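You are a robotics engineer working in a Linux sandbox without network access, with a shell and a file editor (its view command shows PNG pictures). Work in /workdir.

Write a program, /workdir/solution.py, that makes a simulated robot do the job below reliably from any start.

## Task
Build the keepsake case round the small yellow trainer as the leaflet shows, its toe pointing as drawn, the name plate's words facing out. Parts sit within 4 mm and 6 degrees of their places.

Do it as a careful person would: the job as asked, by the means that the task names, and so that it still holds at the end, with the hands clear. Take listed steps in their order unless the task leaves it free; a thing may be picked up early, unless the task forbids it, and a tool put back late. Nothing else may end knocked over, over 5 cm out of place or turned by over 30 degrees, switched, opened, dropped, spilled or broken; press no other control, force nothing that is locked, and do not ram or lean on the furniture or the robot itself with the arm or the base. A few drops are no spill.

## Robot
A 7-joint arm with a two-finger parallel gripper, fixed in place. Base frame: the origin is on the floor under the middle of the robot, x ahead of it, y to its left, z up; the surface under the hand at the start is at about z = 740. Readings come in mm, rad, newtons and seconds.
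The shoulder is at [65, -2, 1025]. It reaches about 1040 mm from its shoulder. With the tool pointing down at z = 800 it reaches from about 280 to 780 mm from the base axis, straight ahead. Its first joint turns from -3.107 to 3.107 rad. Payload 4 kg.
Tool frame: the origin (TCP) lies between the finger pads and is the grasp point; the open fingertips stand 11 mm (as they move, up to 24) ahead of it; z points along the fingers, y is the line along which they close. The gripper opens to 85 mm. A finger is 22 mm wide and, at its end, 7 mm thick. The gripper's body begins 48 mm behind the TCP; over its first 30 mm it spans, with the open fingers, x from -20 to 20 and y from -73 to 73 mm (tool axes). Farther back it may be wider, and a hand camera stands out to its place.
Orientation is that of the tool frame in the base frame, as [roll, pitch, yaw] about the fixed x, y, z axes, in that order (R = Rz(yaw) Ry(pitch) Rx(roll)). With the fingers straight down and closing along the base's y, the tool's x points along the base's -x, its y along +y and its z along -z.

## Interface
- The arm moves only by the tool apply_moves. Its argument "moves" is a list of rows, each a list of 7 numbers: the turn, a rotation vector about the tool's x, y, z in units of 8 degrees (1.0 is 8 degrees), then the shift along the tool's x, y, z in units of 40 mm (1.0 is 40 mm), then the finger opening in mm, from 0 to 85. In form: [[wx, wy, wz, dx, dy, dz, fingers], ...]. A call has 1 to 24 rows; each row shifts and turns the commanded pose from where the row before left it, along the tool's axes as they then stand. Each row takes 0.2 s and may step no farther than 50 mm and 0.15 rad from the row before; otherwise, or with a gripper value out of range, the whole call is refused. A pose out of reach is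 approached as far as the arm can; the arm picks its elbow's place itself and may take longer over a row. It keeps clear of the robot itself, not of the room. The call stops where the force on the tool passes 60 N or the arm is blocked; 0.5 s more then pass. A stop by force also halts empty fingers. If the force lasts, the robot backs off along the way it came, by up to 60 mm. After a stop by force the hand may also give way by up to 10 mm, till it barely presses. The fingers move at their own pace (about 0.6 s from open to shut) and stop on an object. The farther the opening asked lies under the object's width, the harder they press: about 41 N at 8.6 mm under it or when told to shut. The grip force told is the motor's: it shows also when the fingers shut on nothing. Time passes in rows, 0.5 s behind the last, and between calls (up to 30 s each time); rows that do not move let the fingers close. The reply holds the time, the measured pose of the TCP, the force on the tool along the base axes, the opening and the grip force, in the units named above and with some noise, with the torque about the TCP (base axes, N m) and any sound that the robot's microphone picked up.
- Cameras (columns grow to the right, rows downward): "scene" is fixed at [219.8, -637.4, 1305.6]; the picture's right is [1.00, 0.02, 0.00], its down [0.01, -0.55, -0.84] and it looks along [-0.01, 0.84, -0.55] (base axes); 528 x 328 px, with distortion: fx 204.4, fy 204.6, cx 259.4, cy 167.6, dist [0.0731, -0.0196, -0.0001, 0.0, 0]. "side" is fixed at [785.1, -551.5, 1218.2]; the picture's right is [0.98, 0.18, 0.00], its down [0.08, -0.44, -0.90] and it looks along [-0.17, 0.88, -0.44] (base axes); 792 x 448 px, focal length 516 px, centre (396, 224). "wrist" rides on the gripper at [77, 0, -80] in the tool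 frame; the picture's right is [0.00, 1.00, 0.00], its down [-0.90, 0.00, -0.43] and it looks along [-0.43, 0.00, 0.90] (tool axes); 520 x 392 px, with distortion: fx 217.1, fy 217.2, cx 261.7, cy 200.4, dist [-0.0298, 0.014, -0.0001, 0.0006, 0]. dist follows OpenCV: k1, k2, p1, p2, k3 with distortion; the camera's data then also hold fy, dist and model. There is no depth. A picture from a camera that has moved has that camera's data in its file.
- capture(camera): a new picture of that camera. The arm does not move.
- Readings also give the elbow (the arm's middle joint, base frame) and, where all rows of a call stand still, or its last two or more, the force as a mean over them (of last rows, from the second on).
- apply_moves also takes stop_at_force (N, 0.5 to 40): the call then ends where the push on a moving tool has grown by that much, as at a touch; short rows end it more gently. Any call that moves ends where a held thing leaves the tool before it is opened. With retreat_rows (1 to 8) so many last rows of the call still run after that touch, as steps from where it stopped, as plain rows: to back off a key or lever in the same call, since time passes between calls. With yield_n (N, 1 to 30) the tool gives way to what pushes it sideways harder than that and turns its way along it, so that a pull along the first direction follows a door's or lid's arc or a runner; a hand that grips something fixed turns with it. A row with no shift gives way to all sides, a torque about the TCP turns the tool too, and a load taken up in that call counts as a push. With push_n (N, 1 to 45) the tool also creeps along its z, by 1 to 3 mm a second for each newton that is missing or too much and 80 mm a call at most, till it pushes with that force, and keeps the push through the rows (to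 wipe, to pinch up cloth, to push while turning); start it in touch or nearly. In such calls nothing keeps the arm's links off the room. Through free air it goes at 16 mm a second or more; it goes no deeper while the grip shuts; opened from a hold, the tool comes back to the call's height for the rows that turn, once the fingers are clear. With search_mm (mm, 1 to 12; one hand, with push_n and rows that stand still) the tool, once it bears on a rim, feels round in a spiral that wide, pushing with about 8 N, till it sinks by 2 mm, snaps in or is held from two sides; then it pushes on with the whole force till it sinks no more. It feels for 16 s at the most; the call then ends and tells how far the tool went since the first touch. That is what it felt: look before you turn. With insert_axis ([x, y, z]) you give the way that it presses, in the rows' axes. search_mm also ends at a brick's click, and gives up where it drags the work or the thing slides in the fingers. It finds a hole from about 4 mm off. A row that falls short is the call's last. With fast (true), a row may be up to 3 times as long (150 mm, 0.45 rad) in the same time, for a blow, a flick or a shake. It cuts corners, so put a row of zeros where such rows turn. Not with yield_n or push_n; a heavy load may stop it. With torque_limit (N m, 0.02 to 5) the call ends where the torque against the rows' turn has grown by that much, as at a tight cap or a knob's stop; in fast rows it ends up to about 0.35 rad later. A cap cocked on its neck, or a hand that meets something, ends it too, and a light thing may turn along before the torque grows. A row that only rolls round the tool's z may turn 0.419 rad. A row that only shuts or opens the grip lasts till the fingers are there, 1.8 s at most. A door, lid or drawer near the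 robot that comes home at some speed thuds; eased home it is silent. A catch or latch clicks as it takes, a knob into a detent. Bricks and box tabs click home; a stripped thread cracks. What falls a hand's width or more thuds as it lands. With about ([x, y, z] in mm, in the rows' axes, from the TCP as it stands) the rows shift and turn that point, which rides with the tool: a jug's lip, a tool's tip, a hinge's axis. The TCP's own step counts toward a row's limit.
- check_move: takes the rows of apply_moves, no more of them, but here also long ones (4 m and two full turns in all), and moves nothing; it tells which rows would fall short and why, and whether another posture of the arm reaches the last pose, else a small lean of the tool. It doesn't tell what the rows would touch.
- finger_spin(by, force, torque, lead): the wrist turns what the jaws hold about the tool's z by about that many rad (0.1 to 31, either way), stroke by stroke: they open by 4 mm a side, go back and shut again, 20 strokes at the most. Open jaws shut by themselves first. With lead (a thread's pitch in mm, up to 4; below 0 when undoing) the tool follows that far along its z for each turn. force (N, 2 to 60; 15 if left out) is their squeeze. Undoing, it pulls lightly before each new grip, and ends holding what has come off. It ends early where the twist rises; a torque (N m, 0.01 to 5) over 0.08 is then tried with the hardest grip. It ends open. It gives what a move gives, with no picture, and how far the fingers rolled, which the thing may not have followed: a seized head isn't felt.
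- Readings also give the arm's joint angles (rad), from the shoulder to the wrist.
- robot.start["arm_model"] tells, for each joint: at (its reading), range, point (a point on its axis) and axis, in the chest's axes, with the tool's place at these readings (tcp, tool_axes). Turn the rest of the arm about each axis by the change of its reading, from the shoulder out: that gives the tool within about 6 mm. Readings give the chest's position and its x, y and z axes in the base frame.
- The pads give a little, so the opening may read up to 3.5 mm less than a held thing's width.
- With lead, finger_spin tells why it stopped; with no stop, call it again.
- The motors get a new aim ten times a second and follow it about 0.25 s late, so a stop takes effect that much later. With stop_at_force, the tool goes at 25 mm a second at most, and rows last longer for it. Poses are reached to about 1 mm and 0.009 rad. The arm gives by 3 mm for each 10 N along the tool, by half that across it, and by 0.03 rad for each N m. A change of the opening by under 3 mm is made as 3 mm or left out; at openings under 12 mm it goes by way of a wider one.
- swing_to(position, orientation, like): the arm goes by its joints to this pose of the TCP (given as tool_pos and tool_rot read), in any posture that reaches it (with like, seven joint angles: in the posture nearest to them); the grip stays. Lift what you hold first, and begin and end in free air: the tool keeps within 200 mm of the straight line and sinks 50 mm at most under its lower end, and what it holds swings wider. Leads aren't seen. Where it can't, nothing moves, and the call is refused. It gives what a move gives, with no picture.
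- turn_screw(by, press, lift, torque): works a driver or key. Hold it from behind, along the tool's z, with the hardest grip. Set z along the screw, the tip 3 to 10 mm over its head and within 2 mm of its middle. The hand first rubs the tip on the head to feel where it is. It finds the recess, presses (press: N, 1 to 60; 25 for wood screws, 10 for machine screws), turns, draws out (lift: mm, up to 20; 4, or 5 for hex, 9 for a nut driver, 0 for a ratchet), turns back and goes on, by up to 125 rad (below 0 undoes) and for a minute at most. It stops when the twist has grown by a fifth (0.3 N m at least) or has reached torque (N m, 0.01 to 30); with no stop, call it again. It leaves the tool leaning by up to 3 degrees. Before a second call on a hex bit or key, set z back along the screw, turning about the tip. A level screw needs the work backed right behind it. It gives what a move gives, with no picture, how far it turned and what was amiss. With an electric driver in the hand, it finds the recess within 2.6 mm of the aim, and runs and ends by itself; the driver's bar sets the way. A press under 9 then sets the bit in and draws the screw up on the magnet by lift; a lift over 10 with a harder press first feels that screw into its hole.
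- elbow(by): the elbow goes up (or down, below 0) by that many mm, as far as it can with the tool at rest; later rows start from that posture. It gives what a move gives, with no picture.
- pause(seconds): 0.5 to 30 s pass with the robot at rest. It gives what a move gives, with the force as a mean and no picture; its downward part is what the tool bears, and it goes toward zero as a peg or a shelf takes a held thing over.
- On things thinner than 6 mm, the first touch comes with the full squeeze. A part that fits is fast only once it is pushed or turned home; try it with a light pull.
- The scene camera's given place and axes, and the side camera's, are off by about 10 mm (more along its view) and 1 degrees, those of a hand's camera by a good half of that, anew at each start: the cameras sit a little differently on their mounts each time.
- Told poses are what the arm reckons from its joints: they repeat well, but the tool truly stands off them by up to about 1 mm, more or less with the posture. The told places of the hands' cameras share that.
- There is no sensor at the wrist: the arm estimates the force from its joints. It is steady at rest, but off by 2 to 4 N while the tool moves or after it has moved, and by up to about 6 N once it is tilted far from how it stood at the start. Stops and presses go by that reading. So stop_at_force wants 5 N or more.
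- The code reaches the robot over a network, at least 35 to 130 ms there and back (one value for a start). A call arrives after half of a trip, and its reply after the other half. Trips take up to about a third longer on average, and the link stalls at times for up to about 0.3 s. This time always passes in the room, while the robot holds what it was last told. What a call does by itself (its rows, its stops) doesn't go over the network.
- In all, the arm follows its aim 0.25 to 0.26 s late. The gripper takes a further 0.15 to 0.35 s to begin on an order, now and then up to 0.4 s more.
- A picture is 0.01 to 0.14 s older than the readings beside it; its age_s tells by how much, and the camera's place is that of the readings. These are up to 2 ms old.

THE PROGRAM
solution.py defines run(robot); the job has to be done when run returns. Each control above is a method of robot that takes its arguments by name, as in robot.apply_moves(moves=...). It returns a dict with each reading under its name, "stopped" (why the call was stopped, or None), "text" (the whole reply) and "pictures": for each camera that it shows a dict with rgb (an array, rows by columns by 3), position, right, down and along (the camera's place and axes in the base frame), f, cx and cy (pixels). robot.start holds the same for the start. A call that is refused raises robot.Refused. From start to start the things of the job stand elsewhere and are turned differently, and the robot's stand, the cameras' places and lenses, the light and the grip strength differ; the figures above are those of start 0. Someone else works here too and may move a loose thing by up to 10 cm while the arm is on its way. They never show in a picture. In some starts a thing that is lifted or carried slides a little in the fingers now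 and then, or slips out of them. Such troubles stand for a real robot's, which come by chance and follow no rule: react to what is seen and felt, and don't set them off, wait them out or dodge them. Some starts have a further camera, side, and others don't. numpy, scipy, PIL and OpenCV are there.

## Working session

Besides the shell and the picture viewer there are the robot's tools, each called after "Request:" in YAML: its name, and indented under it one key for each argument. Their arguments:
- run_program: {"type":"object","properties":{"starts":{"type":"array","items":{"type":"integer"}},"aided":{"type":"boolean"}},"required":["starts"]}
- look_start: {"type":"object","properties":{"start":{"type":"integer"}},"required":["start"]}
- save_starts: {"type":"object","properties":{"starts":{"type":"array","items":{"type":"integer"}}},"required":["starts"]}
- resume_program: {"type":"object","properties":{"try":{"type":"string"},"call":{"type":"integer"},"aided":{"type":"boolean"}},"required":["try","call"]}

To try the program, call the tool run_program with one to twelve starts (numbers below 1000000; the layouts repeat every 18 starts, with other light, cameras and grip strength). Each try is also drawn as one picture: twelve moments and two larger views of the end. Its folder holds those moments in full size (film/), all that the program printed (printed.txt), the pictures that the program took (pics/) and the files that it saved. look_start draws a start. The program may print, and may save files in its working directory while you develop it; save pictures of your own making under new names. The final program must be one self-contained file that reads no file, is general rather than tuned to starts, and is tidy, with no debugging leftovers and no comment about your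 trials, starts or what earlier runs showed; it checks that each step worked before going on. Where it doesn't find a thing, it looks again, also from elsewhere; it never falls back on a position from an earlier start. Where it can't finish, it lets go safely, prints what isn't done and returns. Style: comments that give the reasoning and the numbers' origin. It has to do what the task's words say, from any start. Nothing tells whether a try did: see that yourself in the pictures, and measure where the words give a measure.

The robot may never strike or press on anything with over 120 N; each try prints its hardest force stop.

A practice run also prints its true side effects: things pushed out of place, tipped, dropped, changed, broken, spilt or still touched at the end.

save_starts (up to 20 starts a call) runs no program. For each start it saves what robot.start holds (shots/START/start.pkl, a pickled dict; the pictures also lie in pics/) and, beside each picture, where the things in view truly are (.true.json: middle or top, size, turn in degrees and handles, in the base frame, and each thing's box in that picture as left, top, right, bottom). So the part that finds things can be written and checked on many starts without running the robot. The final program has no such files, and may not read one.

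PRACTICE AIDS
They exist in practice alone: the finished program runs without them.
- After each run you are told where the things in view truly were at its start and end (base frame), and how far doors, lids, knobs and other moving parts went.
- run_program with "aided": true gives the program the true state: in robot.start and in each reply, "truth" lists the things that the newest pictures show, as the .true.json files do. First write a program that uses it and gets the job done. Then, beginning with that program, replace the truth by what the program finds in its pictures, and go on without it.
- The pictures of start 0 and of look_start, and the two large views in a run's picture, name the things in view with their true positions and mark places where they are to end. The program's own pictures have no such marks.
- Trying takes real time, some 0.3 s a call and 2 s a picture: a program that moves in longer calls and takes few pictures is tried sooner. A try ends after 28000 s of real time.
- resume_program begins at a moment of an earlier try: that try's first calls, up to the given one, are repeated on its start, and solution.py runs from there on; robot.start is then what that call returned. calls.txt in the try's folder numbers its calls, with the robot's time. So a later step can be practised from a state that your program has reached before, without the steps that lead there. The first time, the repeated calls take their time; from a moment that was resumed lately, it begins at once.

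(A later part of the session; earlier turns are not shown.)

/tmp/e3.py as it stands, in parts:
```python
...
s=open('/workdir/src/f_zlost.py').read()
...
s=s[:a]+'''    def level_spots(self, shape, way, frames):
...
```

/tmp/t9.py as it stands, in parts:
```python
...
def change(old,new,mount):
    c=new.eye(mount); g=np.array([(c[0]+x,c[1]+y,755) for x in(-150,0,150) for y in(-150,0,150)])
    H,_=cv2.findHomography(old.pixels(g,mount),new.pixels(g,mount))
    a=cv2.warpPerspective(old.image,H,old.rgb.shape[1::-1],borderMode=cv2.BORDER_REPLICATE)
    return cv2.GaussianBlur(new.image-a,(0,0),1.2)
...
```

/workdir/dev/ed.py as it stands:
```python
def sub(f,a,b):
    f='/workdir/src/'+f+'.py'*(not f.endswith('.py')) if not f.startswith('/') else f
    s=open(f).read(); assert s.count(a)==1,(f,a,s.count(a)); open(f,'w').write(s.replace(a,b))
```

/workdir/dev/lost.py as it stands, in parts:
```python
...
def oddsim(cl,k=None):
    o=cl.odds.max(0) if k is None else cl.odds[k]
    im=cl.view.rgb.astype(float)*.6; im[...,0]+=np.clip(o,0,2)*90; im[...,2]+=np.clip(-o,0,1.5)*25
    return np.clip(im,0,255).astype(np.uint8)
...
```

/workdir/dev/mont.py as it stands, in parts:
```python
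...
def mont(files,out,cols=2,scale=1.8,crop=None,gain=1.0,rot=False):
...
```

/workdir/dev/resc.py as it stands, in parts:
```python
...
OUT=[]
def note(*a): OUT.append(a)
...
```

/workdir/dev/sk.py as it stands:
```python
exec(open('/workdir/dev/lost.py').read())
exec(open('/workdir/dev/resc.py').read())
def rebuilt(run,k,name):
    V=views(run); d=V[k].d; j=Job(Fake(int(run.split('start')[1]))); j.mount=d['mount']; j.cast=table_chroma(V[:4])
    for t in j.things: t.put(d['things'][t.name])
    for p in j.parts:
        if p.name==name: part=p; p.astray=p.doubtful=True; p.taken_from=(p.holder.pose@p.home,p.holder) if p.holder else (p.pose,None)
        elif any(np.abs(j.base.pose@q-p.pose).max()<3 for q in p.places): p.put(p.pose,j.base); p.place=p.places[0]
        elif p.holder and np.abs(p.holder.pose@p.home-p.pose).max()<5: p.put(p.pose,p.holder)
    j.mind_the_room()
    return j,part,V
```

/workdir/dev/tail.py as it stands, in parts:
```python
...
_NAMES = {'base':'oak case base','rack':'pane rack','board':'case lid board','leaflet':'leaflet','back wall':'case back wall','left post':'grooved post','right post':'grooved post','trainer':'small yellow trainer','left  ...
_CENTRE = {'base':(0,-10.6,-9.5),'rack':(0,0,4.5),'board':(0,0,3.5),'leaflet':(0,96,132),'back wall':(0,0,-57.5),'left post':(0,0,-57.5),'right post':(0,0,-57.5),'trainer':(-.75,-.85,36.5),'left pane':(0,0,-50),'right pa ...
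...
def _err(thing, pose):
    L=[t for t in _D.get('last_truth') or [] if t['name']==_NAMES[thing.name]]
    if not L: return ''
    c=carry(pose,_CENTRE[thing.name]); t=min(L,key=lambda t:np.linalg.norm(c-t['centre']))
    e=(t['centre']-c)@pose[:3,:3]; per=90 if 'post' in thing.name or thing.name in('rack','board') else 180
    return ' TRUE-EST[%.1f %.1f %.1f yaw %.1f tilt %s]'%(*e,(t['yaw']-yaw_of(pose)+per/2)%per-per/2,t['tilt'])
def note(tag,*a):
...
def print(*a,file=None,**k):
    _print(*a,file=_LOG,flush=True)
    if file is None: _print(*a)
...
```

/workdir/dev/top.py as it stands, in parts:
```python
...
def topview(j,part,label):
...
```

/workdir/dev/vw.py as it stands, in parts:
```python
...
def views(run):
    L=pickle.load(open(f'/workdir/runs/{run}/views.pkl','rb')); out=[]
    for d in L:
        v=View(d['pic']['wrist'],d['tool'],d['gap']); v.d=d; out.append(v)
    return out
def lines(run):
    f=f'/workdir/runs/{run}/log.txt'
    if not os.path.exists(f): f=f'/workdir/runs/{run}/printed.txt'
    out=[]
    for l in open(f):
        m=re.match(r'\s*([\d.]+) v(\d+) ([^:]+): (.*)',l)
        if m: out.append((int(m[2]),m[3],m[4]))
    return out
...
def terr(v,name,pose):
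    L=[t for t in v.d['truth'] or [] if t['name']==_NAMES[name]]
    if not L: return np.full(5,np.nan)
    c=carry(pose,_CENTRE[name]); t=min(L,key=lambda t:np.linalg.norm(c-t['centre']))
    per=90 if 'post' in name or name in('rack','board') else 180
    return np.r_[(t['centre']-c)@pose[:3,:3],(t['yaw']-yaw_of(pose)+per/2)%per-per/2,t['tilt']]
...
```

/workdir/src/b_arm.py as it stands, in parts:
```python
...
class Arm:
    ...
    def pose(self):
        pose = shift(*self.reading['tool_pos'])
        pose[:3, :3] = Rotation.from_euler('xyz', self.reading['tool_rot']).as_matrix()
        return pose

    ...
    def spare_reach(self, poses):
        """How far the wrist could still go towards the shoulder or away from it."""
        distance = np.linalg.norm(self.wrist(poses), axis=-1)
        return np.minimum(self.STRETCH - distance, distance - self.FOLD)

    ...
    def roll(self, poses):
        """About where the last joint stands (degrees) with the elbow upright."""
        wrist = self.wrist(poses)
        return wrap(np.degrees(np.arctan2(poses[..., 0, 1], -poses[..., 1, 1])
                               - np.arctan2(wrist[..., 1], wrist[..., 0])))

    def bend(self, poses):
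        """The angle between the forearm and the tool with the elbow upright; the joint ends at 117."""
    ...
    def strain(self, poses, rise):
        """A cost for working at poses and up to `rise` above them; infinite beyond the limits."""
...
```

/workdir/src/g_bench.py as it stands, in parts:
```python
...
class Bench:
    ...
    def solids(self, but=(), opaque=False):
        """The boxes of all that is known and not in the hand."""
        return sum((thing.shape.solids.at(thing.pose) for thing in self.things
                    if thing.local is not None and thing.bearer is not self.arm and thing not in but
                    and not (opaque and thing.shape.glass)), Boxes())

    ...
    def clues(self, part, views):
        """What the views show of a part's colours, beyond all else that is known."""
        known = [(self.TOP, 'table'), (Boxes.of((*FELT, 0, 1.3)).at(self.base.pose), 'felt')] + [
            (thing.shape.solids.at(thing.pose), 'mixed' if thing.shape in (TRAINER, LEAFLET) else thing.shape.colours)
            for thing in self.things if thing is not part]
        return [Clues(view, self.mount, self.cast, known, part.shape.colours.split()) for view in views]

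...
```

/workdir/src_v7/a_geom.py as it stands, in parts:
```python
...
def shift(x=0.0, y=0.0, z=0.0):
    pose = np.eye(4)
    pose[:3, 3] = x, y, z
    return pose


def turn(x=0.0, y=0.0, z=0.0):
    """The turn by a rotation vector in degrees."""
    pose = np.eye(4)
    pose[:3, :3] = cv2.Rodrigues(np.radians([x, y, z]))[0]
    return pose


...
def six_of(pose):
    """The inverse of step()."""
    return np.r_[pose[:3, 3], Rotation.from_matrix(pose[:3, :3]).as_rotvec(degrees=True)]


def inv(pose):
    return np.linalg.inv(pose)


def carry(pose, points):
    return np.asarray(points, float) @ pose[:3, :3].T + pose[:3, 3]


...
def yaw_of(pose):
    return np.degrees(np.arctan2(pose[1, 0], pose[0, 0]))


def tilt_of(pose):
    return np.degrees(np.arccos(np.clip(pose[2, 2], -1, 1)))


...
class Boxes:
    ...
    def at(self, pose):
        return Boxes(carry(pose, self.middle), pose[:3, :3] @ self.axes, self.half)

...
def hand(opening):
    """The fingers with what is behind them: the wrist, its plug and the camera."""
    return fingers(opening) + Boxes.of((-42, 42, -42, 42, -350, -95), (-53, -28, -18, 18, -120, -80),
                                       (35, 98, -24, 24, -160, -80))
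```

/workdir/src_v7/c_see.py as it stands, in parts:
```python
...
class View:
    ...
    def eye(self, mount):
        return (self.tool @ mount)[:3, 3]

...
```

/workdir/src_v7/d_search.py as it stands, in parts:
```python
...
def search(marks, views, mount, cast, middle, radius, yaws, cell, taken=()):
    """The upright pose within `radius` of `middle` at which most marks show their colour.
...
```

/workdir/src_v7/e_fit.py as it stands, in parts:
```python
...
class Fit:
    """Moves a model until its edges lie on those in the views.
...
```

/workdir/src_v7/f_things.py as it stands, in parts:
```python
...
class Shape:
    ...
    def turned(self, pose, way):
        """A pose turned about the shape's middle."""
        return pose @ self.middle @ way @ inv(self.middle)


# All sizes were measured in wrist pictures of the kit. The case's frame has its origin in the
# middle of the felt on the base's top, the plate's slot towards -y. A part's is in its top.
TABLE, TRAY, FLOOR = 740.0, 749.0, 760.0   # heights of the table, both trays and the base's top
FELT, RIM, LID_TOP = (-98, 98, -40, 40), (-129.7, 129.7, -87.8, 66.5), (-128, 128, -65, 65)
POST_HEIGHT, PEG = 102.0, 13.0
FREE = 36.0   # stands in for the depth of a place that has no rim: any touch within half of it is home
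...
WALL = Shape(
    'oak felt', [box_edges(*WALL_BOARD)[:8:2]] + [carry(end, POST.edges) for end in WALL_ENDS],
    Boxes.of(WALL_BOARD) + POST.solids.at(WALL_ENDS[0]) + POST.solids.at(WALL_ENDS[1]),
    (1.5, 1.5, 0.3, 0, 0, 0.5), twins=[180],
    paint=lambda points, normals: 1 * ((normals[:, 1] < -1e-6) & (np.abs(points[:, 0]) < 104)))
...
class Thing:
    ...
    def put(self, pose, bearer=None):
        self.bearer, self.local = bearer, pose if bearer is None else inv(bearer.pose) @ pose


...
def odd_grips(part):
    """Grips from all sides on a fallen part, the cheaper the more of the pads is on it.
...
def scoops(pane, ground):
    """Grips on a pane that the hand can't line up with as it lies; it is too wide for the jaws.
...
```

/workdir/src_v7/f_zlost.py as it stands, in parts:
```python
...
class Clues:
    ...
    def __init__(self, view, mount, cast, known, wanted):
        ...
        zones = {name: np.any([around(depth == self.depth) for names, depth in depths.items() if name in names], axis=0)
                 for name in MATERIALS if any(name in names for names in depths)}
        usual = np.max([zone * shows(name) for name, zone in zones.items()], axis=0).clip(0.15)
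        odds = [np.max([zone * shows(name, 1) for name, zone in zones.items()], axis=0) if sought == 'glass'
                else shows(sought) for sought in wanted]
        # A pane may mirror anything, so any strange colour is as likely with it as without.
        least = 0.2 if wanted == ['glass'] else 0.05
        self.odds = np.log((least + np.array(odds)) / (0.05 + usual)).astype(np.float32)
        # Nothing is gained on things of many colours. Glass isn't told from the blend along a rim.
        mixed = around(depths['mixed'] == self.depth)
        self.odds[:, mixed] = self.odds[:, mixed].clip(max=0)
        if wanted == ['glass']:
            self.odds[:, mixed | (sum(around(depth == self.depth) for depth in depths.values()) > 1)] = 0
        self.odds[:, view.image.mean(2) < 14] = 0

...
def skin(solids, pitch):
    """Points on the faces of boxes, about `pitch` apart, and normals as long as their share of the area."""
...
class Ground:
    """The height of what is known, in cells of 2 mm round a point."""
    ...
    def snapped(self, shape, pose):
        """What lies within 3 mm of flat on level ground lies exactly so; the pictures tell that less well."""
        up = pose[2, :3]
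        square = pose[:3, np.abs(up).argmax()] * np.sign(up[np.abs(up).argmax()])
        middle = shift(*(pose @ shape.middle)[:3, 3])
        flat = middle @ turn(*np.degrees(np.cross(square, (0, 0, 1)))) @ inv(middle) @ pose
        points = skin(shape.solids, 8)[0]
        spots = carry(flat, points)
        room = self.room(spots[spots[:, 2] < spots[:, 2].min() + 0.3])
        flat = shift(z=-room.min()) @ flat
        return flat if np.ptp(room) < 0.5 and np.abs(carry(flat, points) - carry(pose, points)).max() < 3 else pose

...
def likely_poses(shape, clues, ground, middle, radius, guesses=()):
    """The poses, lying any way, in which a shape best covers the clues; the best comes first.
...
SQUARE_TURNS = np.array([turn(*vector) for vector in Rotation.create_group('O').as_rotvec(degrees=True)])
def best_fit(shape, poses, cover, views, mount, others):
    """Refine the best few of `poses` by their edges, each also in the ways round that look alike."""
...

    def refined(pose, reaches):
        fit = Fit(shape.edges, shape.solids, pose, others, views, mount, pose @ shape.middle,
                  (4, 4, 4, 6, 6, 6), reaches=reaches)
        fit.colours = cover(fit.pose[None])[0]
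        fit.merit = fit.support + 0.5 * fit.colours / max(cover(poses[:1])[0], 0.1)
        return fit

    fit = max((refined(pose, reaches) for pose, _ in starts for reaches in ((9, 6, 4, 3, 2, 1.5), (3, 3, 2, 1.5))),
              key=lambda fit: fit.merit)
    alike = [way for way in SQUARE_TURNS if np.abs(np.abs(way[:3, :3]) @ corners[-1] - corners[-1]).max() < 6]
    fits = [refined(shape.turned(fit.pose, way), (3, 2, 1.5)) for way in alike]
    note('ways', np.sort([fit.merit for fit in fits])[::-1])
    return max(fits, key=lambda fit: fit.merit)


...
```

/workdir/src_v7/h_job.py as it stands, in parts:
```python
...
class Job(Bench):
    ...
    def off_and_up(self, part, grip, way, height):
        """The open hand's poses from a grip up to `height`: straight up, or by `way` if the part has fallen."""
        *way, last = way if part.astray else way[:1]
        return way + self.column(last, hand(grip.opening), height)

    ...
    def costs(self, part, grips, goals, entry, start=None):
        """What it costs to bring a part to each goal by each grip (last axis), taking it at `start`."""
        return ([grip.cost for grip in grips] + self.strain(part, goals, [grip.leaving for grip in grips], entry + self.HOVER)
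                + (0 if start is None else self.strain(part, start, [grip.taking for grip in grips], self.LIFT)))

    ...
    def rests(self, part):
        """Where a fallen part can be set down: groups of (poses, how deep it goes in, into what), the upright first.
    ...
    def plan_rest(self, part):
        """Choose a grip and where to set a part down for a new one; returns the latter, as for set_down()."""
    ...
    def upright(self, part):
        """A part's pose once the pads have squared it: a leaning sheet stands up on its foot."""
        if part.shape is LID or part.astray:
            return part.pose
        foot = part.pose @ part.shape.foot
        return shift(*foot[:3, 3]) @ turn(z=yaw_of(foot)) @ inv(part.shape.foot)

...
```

View /tmp/m.png

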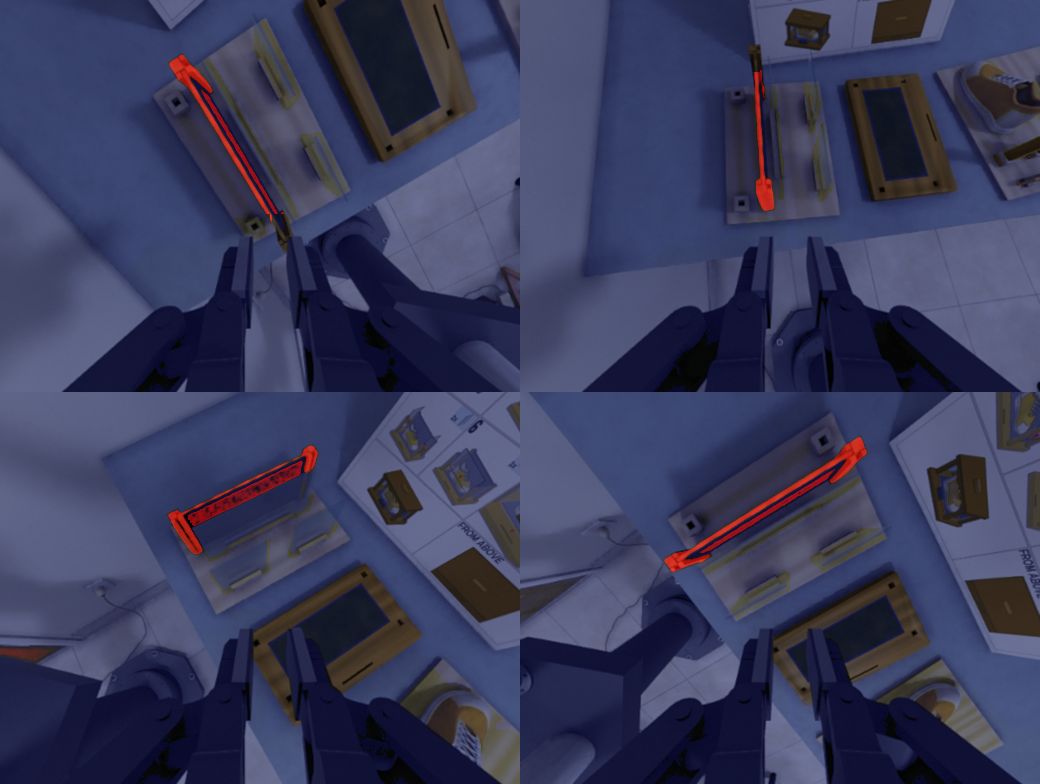

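```bash
cd /workdir; cat > /tmp/e.py <<'E'
exec(open('/workdir/dev/ed.py').read())
sub('f_zlost','''        # Nothing is gained on things of many colours. Glass isn't told from the blend along a rim.
''','''        # What the known panes mirror may hide a dark thing behind them.
        self.odds[:, glazed] = np.maximum(self.odds, 0.2 * self.odds)[:, glazed]
        # Nothing is gained on things of many colours. Glass isn't told from the blend along a rim.
''')
E
python3 /tmp/e.py; cat >> dev/sk.py <<'E'
def offseek(j,part,far,near=(),point=None,radius=280):
    shape=part.shape; point=np.r_[point[:2],FLOOR]
    guesses=[part.pose]+[j.base.pose@p for p in part.places]
    ground,others=Ground(j.solids([part]),point),j.solids([part],opaque=True); cl=j.clues(part,far)
    poses,cover=likely_poses(shape,cl,ground,point,radius,guesses); print(' far',(poses[0]@shape.middle)[:3,3],cover(poses[:3]))
    if len(near): poses,cover=likely_poses(shape,cl+j.clues(part,near),ground,(poses[0]@shape.middle)[:3,3],60,[*poses[:3],*guesses])
    fit=best_fit(shape,poses,cover,list(far)+list(near),j.mount,others)
    print(' fit %.2f col %.2f'%(fit.support,fit.colours),carry(fit.pose,_CENTRE[part.name]),yaw_of(fit.pose).round(),tilt_of(fit.pose).round()); return fit
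E
cat > /tmp/s.py <<'E'
exec(open('/workdir/dev/sk.py').read())
j,part,V=rebuilt('027_start22',14,'back wall')
offseek(j,part,V[11:15],point=np.array([412,548.]))
print([ (k,t,x[:60]) for k,t,x in lines('025_start13') if k>95 and t in('slipped','sought','located','review')][:4])
j,part,V=rebuilt('025_start13',103,'long pane')
cl=j.clues(part,V[100:104]); mont([oddsim(c)[...,::-1] for c in cl],'/tmp/m.png',cols=2,scale=1)
E
python3 /tmp/s.py
```

```text
 far [380.27 573.66 805.26] [0.09 0.09 0.09]
 fit 0.56 col 0.08 [379.03 572.12 812.46] -138.0 173.0
[(96, 'located', 'long pane {sup 0.79/0.79 n108 d [-0.1 -0.  -0.  -0.   0.   0'), (98, 'slipped', 'long pane [ 430.41  378.75 1002.14    0.21   -0.23  129.26] '), (99, 'located', 'long pane {sup 0.39/0.39 n109 d [ 0.1  0.2 -0.   0.1  0.   0'), (103, 'review', 'base {sup 0.90/0.85 n740 d [-0.1 -0.2  0.2  0.   0.  -0.1] ±')]
```

View /tmp/m.png

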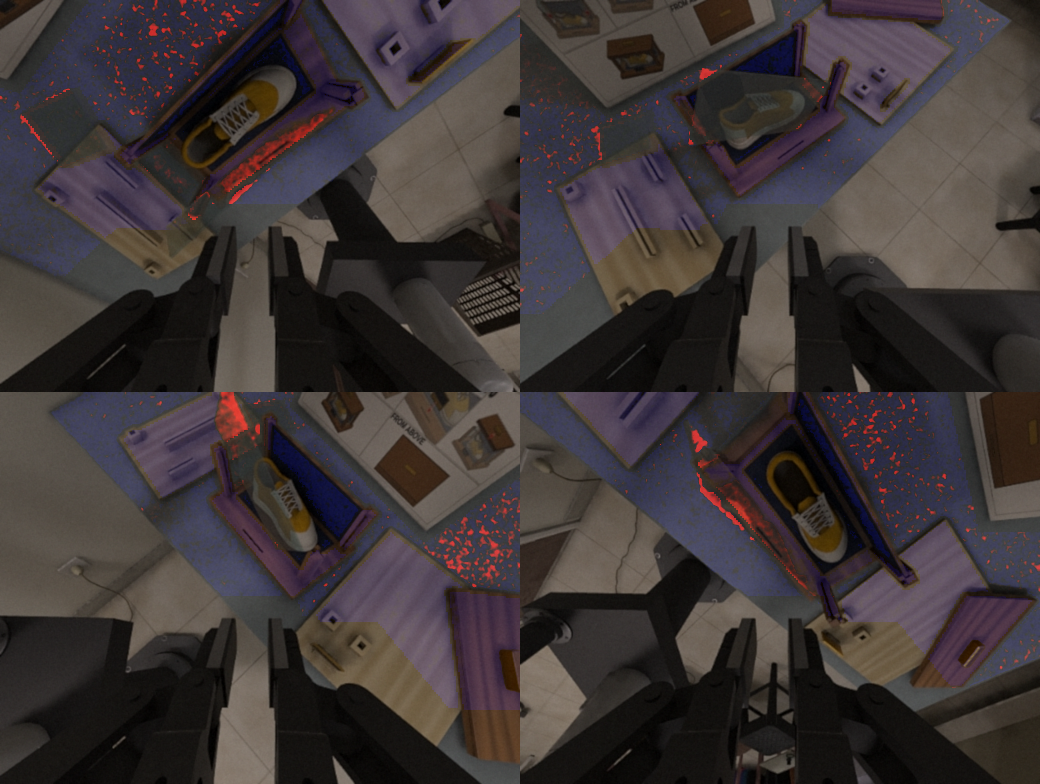

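```bash
cd /workdir; cat > /tmp/e.py <<'E'
exec(open('/workdir/dev/ed.py').read())
sub('f_zlost','''    def refined(pose, reaches):
        fit = Fit(shape.edges, shape.solids, pose, others, views, mount, pose @ shape.middle,
                  (4, 4, 4, 6, 6, 6), reaches=reaches)
        fit.colours = cover(fit.pose[None])[0]
        fit.merit = fit.support + 0.5 * fit.colours / max(cover(poses[:1])[0], 0.1)
        return fit

    fit = max((refined(pose, reaches) for pose, _ in starts for reaches in ((9, 6, 4, 3, 2, 1.5), (3, 3, 2, 1.5))),
              key=lambda fit: fit.merit)
    alike = [way for way in SQUARE_TURNS if np.abs(np.abs(way[:3, :3]) @ corners[-1] - corners[-1]).max() < 6]
    fits = [refined(shape.turned(fit.pose, way), (3, 2, 1.5)) for way in alike]
    note('ways', np.sort([fit.merit for fit in fits])[::-1])
    return max(fits, key=lambda fit: fit.merit)
''','''    def refined(starts):
        fits = [Fit(shape.edges, shape.solids, pose, others, views, mount, pose @ shape.middle,
                    (4, 4, 4, 6, 6, 6), reaches=reaches)
                for pose in starts for reaches in ((9, 6, 4, 3, 2, 1.5), (3, 3, 2, 1.5))]
        for fit in fits:
            fit.colours = cover(fit.pose[None])[0]
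        return max(fits, key=lambda fit: fit.support + 0.5 * fit.colours / max(cover(poses[:1])[0], 0.1))

    best = refined(pose for pose, _ in starts).pose
    return refined(shape.turned(best, way) for way in SQUARE_TURNS
                   if np.abs(np.abs(way[:3, :3]) @ corners[-1] - corners[-1]).max() < 6)
''')
E
python3 /tmp/e.py; cat > /tmp/s.py <<'E'
exec(open('/workdir/dev/sk.py').read())
j,part,V=rebuilt('027_start22',14,'back wall')
offseek(j,part,V[11:15],point=np.array([412,548.]))
offseek(j,part,V[11:15],V[17:21],point=np.array([412,548.]))
true=shift(384,568,863.5)@turn(z=42)
for vs in (V[11:15],V[17:21]):
  f=Fit(WALL.edges,WALL.solids,true,j.solids([part],opaque=True),vs,j.mount,true@WALL.middle,(4,4,4,6,6,6)); print(f.support,f.change[:6])
E
python3 /tmp/s.py; cat /tmp/d.py
```

```text
 far [380.27 573.66 805.26] [0.09 0.09 0.09]
 fit 0.55 col 0.08 [379.05 572.06 812.98] -138.0 173.0
 far [380.27 573.66 805.26] [0.09 0.09 0.09]
 fit 0.59 col 0.07 [383.23 572.   812.74] -138.0 175.0
0.8524450916150952 [-0.62  0.34  0.72  0.06 -0.06  0.06]
0.8227642276422764 [-0.11  0.66  0.08  0.23 -0.14  0.05]
__name__='x'; exec(open('/workdir/dev/top.py').read())
ims=[]
for r,name,j,part in fallen(sys.argv[1]):
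    ims.append(topview(j,part,r))
    sol={t.name:t.shape.solids.at(t.pose) for t in j.things if t is not part}; sol['table']=j.TOP
    G=[('odd',g) for g in odd_grips(part)]+([('scoop',g) for g in scoops(part,Ground(j.solids([part]),part.pose[:3,3]))] if part.shape.glass else [])
    R=[]
    for kind,g in G:
        W=part.pose@g.taking
        if tilt_of(W[0])<85: continue
        gap,who,k=min((hand(g.opening).at(p).gap(s,15),n,k) for k,p in enumerate(W) for n,s in sol.items())
        if gap<-8 or j.arm.strain(W[0],28)==np.inf: continue
        up=min((hand(g.opening).at(p).gap(s,15),n) for p in j.off_and_up(part,g,W,j.safe) for n,s in sol.items())
        R.append((gap,kind,who,k,up,float(j.arm.strain(W[0],28)),j.arm.spare_reach(W[0]),j.arm.roll(W[0]),j.arm.bend(shift(z=128)@W[0]),180-tilt_of(W[0]),g.cost,carry(g.pose,(0,0,24))))
    R.sort(key=lambda r:-r[0]); print(r,name,len(G),len(R))
    for x in R[:int(sys.argv[2])]: print('   gap %.1f %s %s@%d up %.1f %s strain %.1f reach %.0f roll %.0f bend %.0f tilt %.0f cost %.0f'%(*x[:4],*x[4],*x[5:11]),x[11].round())
mont(ims,'/tmp/m.png',cols=min(5,len(ims)),scale=1)
```

```bash
cd /workdir; cat > /tmp/e.py <<'E'
exec(open('/workdir/dev/ed.py').read())
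sub('f_things','''        return pose @ self.middle @ way @ inv(self.middle)
''','''        return pose @ self.middle @ way @ inv(self.middle)

    def squared(self, pose):
        """A pose turned about the shape's middle till its steepest axis is upright."""
        up = pose[2, :3]
        axis = np.eye(3)[np.abs(up).argmax()] * np.sign(up[np.abs(up).argmax()])
        return self.turned(pose, turn(*np.degrees(np.cross(axis, up))))
''')
sub('f_zlost','''        up = pose[2, :3]
        square = pose[:3, np.abs(up).argmax()] * np.sign(up[np.abs(up).argmax()])
        middle = shift(*(pose @ shape.middle)[:3, 3])
        flat = middle @ turn(*np.degrees(np.cross(square, (0, 0, 1)))) @ inv(middle) @ pose
        points = skin(shape.solids, 8)[0]
''','''        flat, points = shape.squared(pose), skin(shape.solids, 8)[0]
''')
sub('f_zlost','''    return refined(shape.turned(best, way) for way in SQUARE_TURNS
''','''    return refined(shape.turned(pose, way) for pose in (best, shape.squared(best)) for way in SQUARE_TURNS
''')
E
python3 /tmp/e.py; time python3 /tmp/s.py; cat > /tmp/t.py <<'E'
exec(open('/workdir/dev/sk.py').read()); __name__='x'; exec(open('/workdir/dev/top.py').read().split('\n',1)[1])
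def why(j,part,n=8):
    sol={t.name:t.shape.solids.at(t.pose) for t in j.things if t is not part}; sol['table']=j.TOP
    G=[('odd',g) for g in odd_grips(part)]+([('scoop',g) for g in scoops(part,Ground(j.solids([part]),part.pose[:3,3]))] if part.shape.glass else [])
    R=[]
    for kind,g in G:
        W=part.pose@g.taking
        if tilt_of(W[0])<85: continue
        gap,who,k=min((hand(g.opening).at(p).gap(s,15),n,k) for k,p in enumerate(W) for n,s in sol.items())
        if gap<-12 or j.arm.strain(W[0],28)==np.inf: continue
        up=min((hand(g.opening).at(p).gap(s,15),n) for p in j.off_and_up(part,g,W,j.safe) for n,s in sol.items())
        R.append((gap,kind,who,k,up,float(j.arm.strain(W[0],28)),j.arm.spare_reach(W[0]),j.arm.roll(W[0]),j.arm.bend(shift(z=128)@W[0]),180-tilt_of(W[0]),g.cost,g.width,carry(g.pose,(0,0,24))))
    R.sort(key=lambda r:-r[0]); print(part.name,len(G),len(R))
    for x in R[:n]: print('   gap %.1f %s %s@%d up %.1f %s strain %.1f reach %.0f roll %.0f bend %.0f tilt %.0f cost %.0f w%d'%(*x[:4],*x[4],*x[5:12]),x[12].round())
def after_seek(run,k,name):
    """state as at view k+1, with the pose from the offline seek if the run has no later view"""
    j,part,V=rebuilt(run,min(k+1,len(views(run))-1),name); return j,part
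if __name__=='x' and sys.argv[1:]:
  ims=[]
  for a in sys.argv[2:]:
    run,k,name=a.split(','); j,part=after_seek(run,int(k),name); ims.append(topview(j,part,run+' '+name)); why(j,part,int(sys.argv[1]))
    t=time.time()
    try: r=j.plan_rest(part); print('  REST',six_of(r[0]).round(),r[0][2,:3],'tilt %.0f'%(180-tilt_of(part.pose@part.grip.taking[0])),OUT[-2][2],'%.0fs'%(time.time()-t))
    except Stuck as e: print('  ',e)
  mont(ims,'/tmp/m.png',cols=min(3,len(ims)),scale=1)
E
cp /tmp/t.py dev/why.py; python3 dev/why.py 6 "027_start3,35,left post" "027_start13,27,back wall" "025_start25,45,left pane" "025_start20,85,right pane"
```

```text
 far [380.27 573.66 805.26] [0.09 0.09 0.09]
 fit 0.55 col 0.08 [379.05 572.06 812.98] -138.0 173.0
 far [380.27 573.66 805.26] [0.09 0.09 0.09]
 fit 0.59 col 0.07 [383.23 572.   812.74] -138.0 175.0
0.8524450916150952 [-0.62  0.34  0.72  0.06 -0.06  0.06]
0.8227642276422764 [-0.11  0.66  0.08  0.23 -0.14  0.05]
left post 1172 30
   gap -3.1 odd right post@0 up -3.1 right post strain 0.4 reach 193 roll -117 bend 46 tilt 40 cost 3 w18 [ -0.  -4. -83.]
   gap -3.1 odd right post@0 up -3.1 right post strain 0.2 reach 193 roll 63 bend 46 tilt 40 cost 3 w18 [  0.  -4. -83.]
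   gap -3.1 odd right post@0 up -3.1 right post strain 0.2 reach 216 roll 71 bend 56 tilt 60 cost 4 w18 [  0.  -6. -91.]
   gap -3.1 odd right post@0 up -3.1 right post strain 0.4 reach 209 roll -113 bend 49 tilt 50 cost 3 w18 [ -0.  -5. -86.]
   gap -3.1 odd right post@0 up -3.1 right post strain 0.2 reach 209 roll 67 bend 49 tilt 50 cost 3 w18 [  0.  -5. -86.]
   gap -3.1 odd right post@0 up -3.1 right post strain 0.2 reach 213 roll 71 bend 55 tilt 60 cost 2 w18 [  0.  -2. -84.]
   no grip on the left post is both within reach and clear
back wall 306 4
   gap 12.5 odd table@0 up 12.5 table strain 0.0 reach 66 roll 1 bend 71 tilt 10 cost 7 w18 [113.  -4. -56.]
   gap 12.4 odd table@0 up 12.4 table strain 3.2 reach 7 roll 1 bend 105 tilt 0 cost 6 w18 [113.  -2. -55.]
   gap 12.4 odd table@0 up 12.4 table strain 0.0 reach 33 roll 1 bend 80 tilt 10 cost 7 w18 [113.  -4. -23.]
   gap 10.2 odd right pane@0 up 10.2 right pane strain 0.1 reach 33 roll -18 bend 81 tilt 10 cost 7 w18 [-113.   -4.  -56.]
  REST [599. 562. 749. -83.  40. -40.] [ 0. -1.  0.] tilt 10 61.2 1s
left pane 766 13
   gap -4.3 scoop rack@6 up -4.3 rack strain 2.7 reach 149 roll -151 bend 37 tilt 62 cost 12 w3 [ 17.  -0. -32.]
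   gap -4.3 scoop rack@6 up -4.3 rack strain 0.1 reach 149 roll 29 bend 37 tilt 62 cost 12 w3 [ 17.   0. -32.]
   gap -4.7 scoop rack@6 up -4.7 rack strain 0.1 reach 148 roll 41 bend 58 tilt 73 cost 9 w3 [  0.   0. -32.]
   gap -6.5 scoop right pane@6 up -6.5 right pane strain 0.0 reach 73 roll -9 bend 65 tilt 27 cost 19 w3 [-13.   0. -89.]
   gap -7.0 scoop right pane@6 up -7.0 right pane strain 0.0 reach 76 roll 6 bend 64 tilt 20 cost 21 w3 [-13.   0. -89.]
   gap -7.2 scoop right pane@6 up -7.2 right pane strain 0.0 reach 79 roll -0 bend 63 tilt 20 cost 20 w3 [-13.   0. -89.]
   no grip on the left pane is both within reach and clear
right pane 638 1
   gap -9.7 scoop right post@7 up -9.7 right post strain 1.6 reach 23 roll 9 bend 107 tilt 9 cost 27 w3 [ 27.  -0. -70.]
   no grip on the right pane is both within reach and clear
real	0m46.448s
user	0m46.445s
sys	0m0.783s
```

View /tmp/m.png

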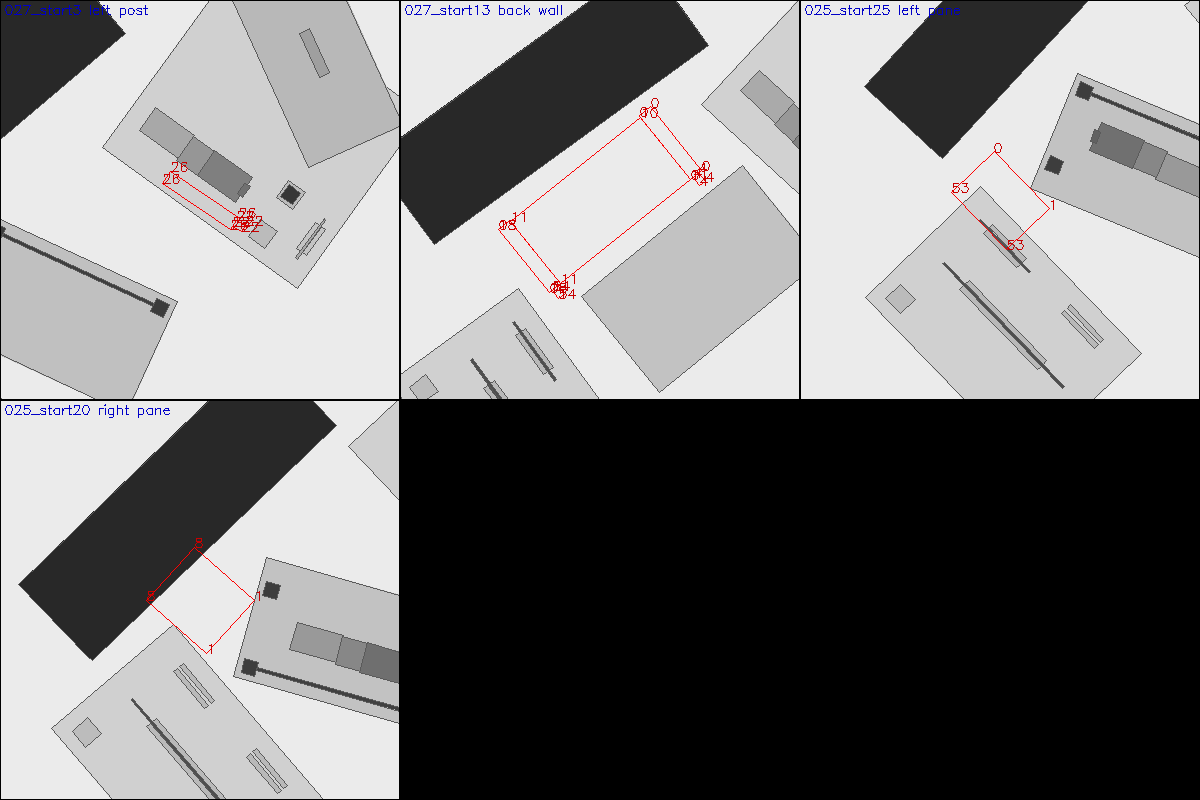

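```bash
cd /workdir; cat > /tmp/e.py <<'E'
exec(open('/workdir/dev/ed.py').read())
sub('f_zlost','''    def refined(starts):
        fits = [Fit(shape.edges, shape.solids, pose, others, views, mount, pose @ shape.middle,
                    (4, 4, 4, 6, 6, 6), reaches=reaches)
                for pose in starts for reaches in ((9, 6, 4, 3, 2, 1.5), (3, 3, 2, 1.5))]
        for fit in fits:
            fit.colours = cover(fit.pose[None])[0]
        return max(fits, key=lambda fit: fit.support + 0.5 * fit.colours / max(cover(poses[:1])[0], 0.1))

    best = refined(pose for pose, _ in starts).pose
    return refined(shape.turned(pose, way) for pose in (best, shape.squared(best)) for way in SQUARE_TURNS
                   if np.abs(np.abs(way[:3, :3]) @ corners[-1] - corners[-1]).max() < 6)
''','''    def refined(pose, spread=(4, 4, 4, 6, 6, 6), **options):
        fit = Fit(shape.edges, shape.solids, pose, others, views, mount, pose @ shape.middle, spread, **options)
        fit.colours = cover(fit.pose[None])[0]
        return fit

    def merit(fit):
        return fit.support + 0.5 * fit.colours / max(cover(poses[:1])[0], 0.1)

    best = max((refined(pose, reaches=reaches) for pose, _ in starts
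                for reaches in ((9, 6, 4, 3, 2, 1.5), (3, 3, 2, 1.5))), key=merit).pose
    alike = [way for way in SQUARE_TURNS if np.abs(np.abs(way[:3, :3]) @ corners[-1] - corners[-1]).max() < 6]
    # Edges that run side by side may have caught it askew, so it is also tried square to the table.
    square = [refined(shape.turned(shape.squared(best), way), (4, 4, 4, 1, 1, 1), hunt=2.5).pose for way in alike]
    return max((refined(pose) for pose in square + [shape.turned(best, way) for way in alike]), key=merit)
''')
E
python3 /tmp/e.py; time python3 /tmp/s.py
```

```text
 far [380.27 573.66 805.26] [0.09 0.09 0.09]
 fit 0.56 col 0.08 [379.   572.17 812.07] -138.0 173.0
 far [380.27 573.66 805.26] [0.09 0.09 0.09]
 fit 0.61 col 0.07 [383.26 572.36 812.3 ] -138.0 174.0
0.8524450916150952 [-0.62  0.34  0.72  0.06 -0.06  0.06]
0.8227642276422764 [-0.11  0.66  0.08  0.23 -0.14  0.05]
real	0m45.131s
user	0m45.205s
sys	0m0.791s
```

```bash
cd /workdir; sed -i 's/fit.colours \/ max(cover(poses\[:1\])\[0\], 0.1)/fit.colours \/ max(cover(poses[:1])[0], 0.25)/' src/f_zlost.py; time python3 /tmp/s.py; ls /tmp/*.py; ls /tmp/cl | wc -l; grep -l "cases(" /tmp/*.py dev/*.py
```

```text
 far [380.27 573.66 805.26] [0.09 0.09 0.09]
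 fit 0.85 col 0.01 [383.32 567.84 806.71] 42.0 0.0
 far [380.27 573.66 805.26] [0.09 0.09 0.09]
 fit 0.83 col -0.02 [383.37 568.02 806.55] 42.0 0.0
0.8524450916150952 [-0.62  0.34  0.72  0.06 -0.06  0.06]
0.8227642276422764 [-0.11  0.66  0.08  0.23 -0.14  0.05]
/tmp/a.py
/tmp/d.py
/tmp/e.py
/tmp/e1.py
/tmp/e2.py
/tmp/e3.py
/tmp/e4.py
/tmp/e5.py
/tmp/e6.py
/tmp/e7.py
/tmp/g.py
/tmp/l.py
/tmp/m.py
/tmp/marks.py
/tmp/r.py
/tmp/s.py
/tmp/t.py
/tmp/t1.py
/tmp/t10.py
/tmp/t2.py
/tmp/t3.py
/tmp/t4.py
/tmp/t5.py
/tmp/t6.py
/tmp/t7.py
/tmp/t8.py
/tmp/t9.py
/tmp/w.py
84
/tmp/g.py
/tmp/t2.py
dev/lost.py
real	0m41.435s
user	0m41.772s
sys	0m0.713s
```

```bash
cd /workdir; cat > dev/reg.py <<'E'
exec(open('/workdir/dev/sk.py').read())
import io,contextlib
half=int(sys.argv[1]); n=0
for f in sorted(glob.glob('/workdir/runs/02[1-9]_*/views.pkl')+glob.glob('/workdir/runs/03*/views.pkl')):
    run=f.split('/')[-2]; L=lines(run); seen=[]; last=None
    for i,(k,t,x) in enumerate(L):
        if t=='review': last=k
        if t!='sought' or 'TRUE-EST' not in x: continue
        name=x.split(' {')[0]; e=np.array(x.split('TRUE-EST[')[1].split(' yaw')[0].split(),float)
        if not re.search(sys.argv[2],run+' '+name) or seen.count(name)>=2 or k==last: continue
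        seen.append(name); n+=1
        if n%2!=half: continue
        j,part,V=rebuilt(run,last+1,name); first=max([kk for kk,tt,_ in L[:i] if kk<last]+[last-4])+1
        guess=(part.pose@part.shape.middle)[:3,3]; part.put(part.taken_from[0])
        T=[t for t in V[k].d['truth'] if t['name']==_NAMES[name]]; 
        with contextlib.redirect_stdout(io.StringIO()): fit=offseek(j,part,V[first:last+1],V[last+1:k+1],guess+(30,0,0))
        print(run[1:],k,name,'was %.1f %s'%(np.linalg.norm(e),x.split('sup ')[1][:4]),'now %.2f c%.2f'%(fit.support,fit.colours),terr(V[k],name,fit.pose).round(1),'%.0f'%tilt_of(fit.pose),flush=True)
E
export OMP_NUM_THREADS=1 OPENBLAS_NUM_THREADS=1; nohup python3 dev/reg.py 0 . > /tmp/reg0.txt 2>&1 &
nohup python3 dev/reg.py 1 . > /tmp/reg1.txt 2>&1 &
sleep 1
```

```text
(no output)
```

```bash
cd /workdir; cat > /tmp/s.py <<'E'
import sys; sys.argv=sys.argv[:1]; exec(open('/workdir/dev/why.py').read())
j,part=after_seek('027_start13',27,'back wall')
groups=j.rests(part); print([len(g[0]) for g in groups]); up=groups[0][0]
sol={t.name:t.shape.solids.at(t.pose) for t in j.things if t is not part}; sol['table']=j.TOP
for g in odd_grips(part):
    W=part.pose@g.taking
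    if tilt_of(W[0])<85 or min(hand(g.opening).at(W[0]).gap(s,15) for s in sol.values())<0.5: continue
    s0=j.arm.strain(W[0],28); c=j.costs(part,[g],up,FREE)[:,0]; ok=np.flatnonzero(c<np.inf)
    gaps=[min((hand(g.opening).at(up[k]@g.pose).gap(s,15),n) for n,s in sol.items()) for k in ok[np.argsort(c[ok])[:40]]]
    print(carry(g.pose,(0,0,24)).round(),'tilt %.0f start %.1f roll %.0f reach %.0f bend %.0f'%(180-tilt_of(W[0]),s0,j.arm.roll(W[0]),j.arm.spare_reach(W[0]),j.arm.bend(shift(z=128)@W[0])),'goals',len(ok),c.min().round(1),max(gaps,default=None),'end tilt %.0f'%(180-tilt_of(g.pose)))
E
python3 /tmp/s.py; cat /tmp/reg0.txt /tmp/reg1.txt
```

```text
[214, 2, 2]
[-113.   -4.  -23.] tilt 10 start inf roll -17 reach 1 bend 95 goals 84 7.0 (np.float64(-13.98273629175624), 'table') end tilt 100
[-113.   -2.  -22.] tilt 0 start inf roll -16 reach -55 bend 104 goals 90 6.1 (15, 'base') end tilt 90
[-113.   -4.  -21.] tilt 10 start inf roll 165 reach -111 bend 112 goals 83 7.2 (15, 'base') end tilt 80
[-113.   -2.  -22.] tilt 0 start inf roll 164 reach -55 bend 104 goals 84 6.3 (np.float64(-5.000000000000007), 'table') end tilt 90
[-113.   -4.  -23.] tilt 10 start inf roll 163 reach 1 bend 95 goals 79 7.3 (np.float64(-36.13881670372303), 'table') end tilt 100
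[-113.   -4.  -56.] tilt 10 start 0.1 roll -18 reach 33 bend 81 goals 83 7.0 (np.float64(-46.98273629175624), 'table') end tilt 100
[-113.   -2.  -55.] tilt 0 start inf roll -16 reach -23 bend 104 goals 89 6.1 (15, 'base') end tilt 90
[-113.   -4.  -54.] tilt 10 start inf roll -15 reach -79 bend 113 goals 91 7.0 (np.float64(6.962118911316881), 'base') end tilt 80
[-113.   -4.  -54.] tilt 10 start inf roll 165 reach -79 bend 113 goals 85 7.2 (np.float64(-17.77535710002406), 'table') end tilt 80
[-113.   -2.  -55.] tilt 0 start inf roll 164 reach -23 bend 104 goals 83 6.3 (np.float64(-38.0), 'table') end tilt 90
[-113.   -4.  -56.] tilt 10 start inf roll 162 reach 33 bend 81 goals 80 7.2 (np.float64(-56.795925949400505), 'table') end tilt 100
[113.  -4. -23.] tilt 10 start 0.0 roll 1 reach 33 bend 80 goals 84 7.0 (np.float64(-13.982736291756119), 'table') end tilt 100
[113.  -4. -21.] tilt 10 start inf roll -179 reach -84 bend 113 goals 63 7.3 (15, 'base') end tilt 80
[113.  -2. -22.] tilt 0 start inf roll -179 reach -26 bend 104 goals 62 6.3 (np.float64(-5.000000000000007), 'table') end tilt 90
[113.  -4. -23.] tilt 10 start inf roll -179 reach 33 bend 80 goals 59 7.3 (np.float64(-36.13881670372291), 'table') end tilt 100
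[113.  -4. -56.] tilt 10 start 0.0 roll 1 reach 66 bend 71 goals 81 7.0 (np.float64(-46.98273629175612), 'table') end tilt 100
[113.  -2. -55.] tilt 0 start 3.2 roll 1 reach 7 bend 105 goals 87 6.1 (np.float64(-11.871783226766407), 'trainer') end tilt 90
[113.  -4. -54.] tilt 10 start inf roll 1 reach -51 bend 113 goals 90 7.0 (np.float64(6.962118911316885), 'base') end tilt 80
[113.  -4. -54.] tilt 10 start inf roll -179 reach -51 bend 113 goals 63 7.3 (np.float64(-17.77535710002406), 'table') end tilt 80
[113.  -2. -55.] tilt 0 start inf roll -179 reach 7 bend 105 goals 60 6.3 (np.float64(-38.0), 'table') end tilt 90
[113.  -4. -56.] tilt 10 start inf roll -179 reach 66 bend 71 goals 58 7.3 (np.float64(-56.795925949400505), 'table') end tilt 100
22_start54 63 left pane was 527.1 0.42 now 0.37 c0.06 [301.9  52.1 125.8 -10.7   2. ] 85
22_start55 58 trainer was 2.0 0.79 now 0.78 c-0.02 [ 0.4  0.6 -2.1 -0.2  0. ] 1
22_start54 57 left pane was 5.6 0.65 now 0.61 c0.07 [  0.5   1.2 -12.5  -0.6   3. ] 7
```

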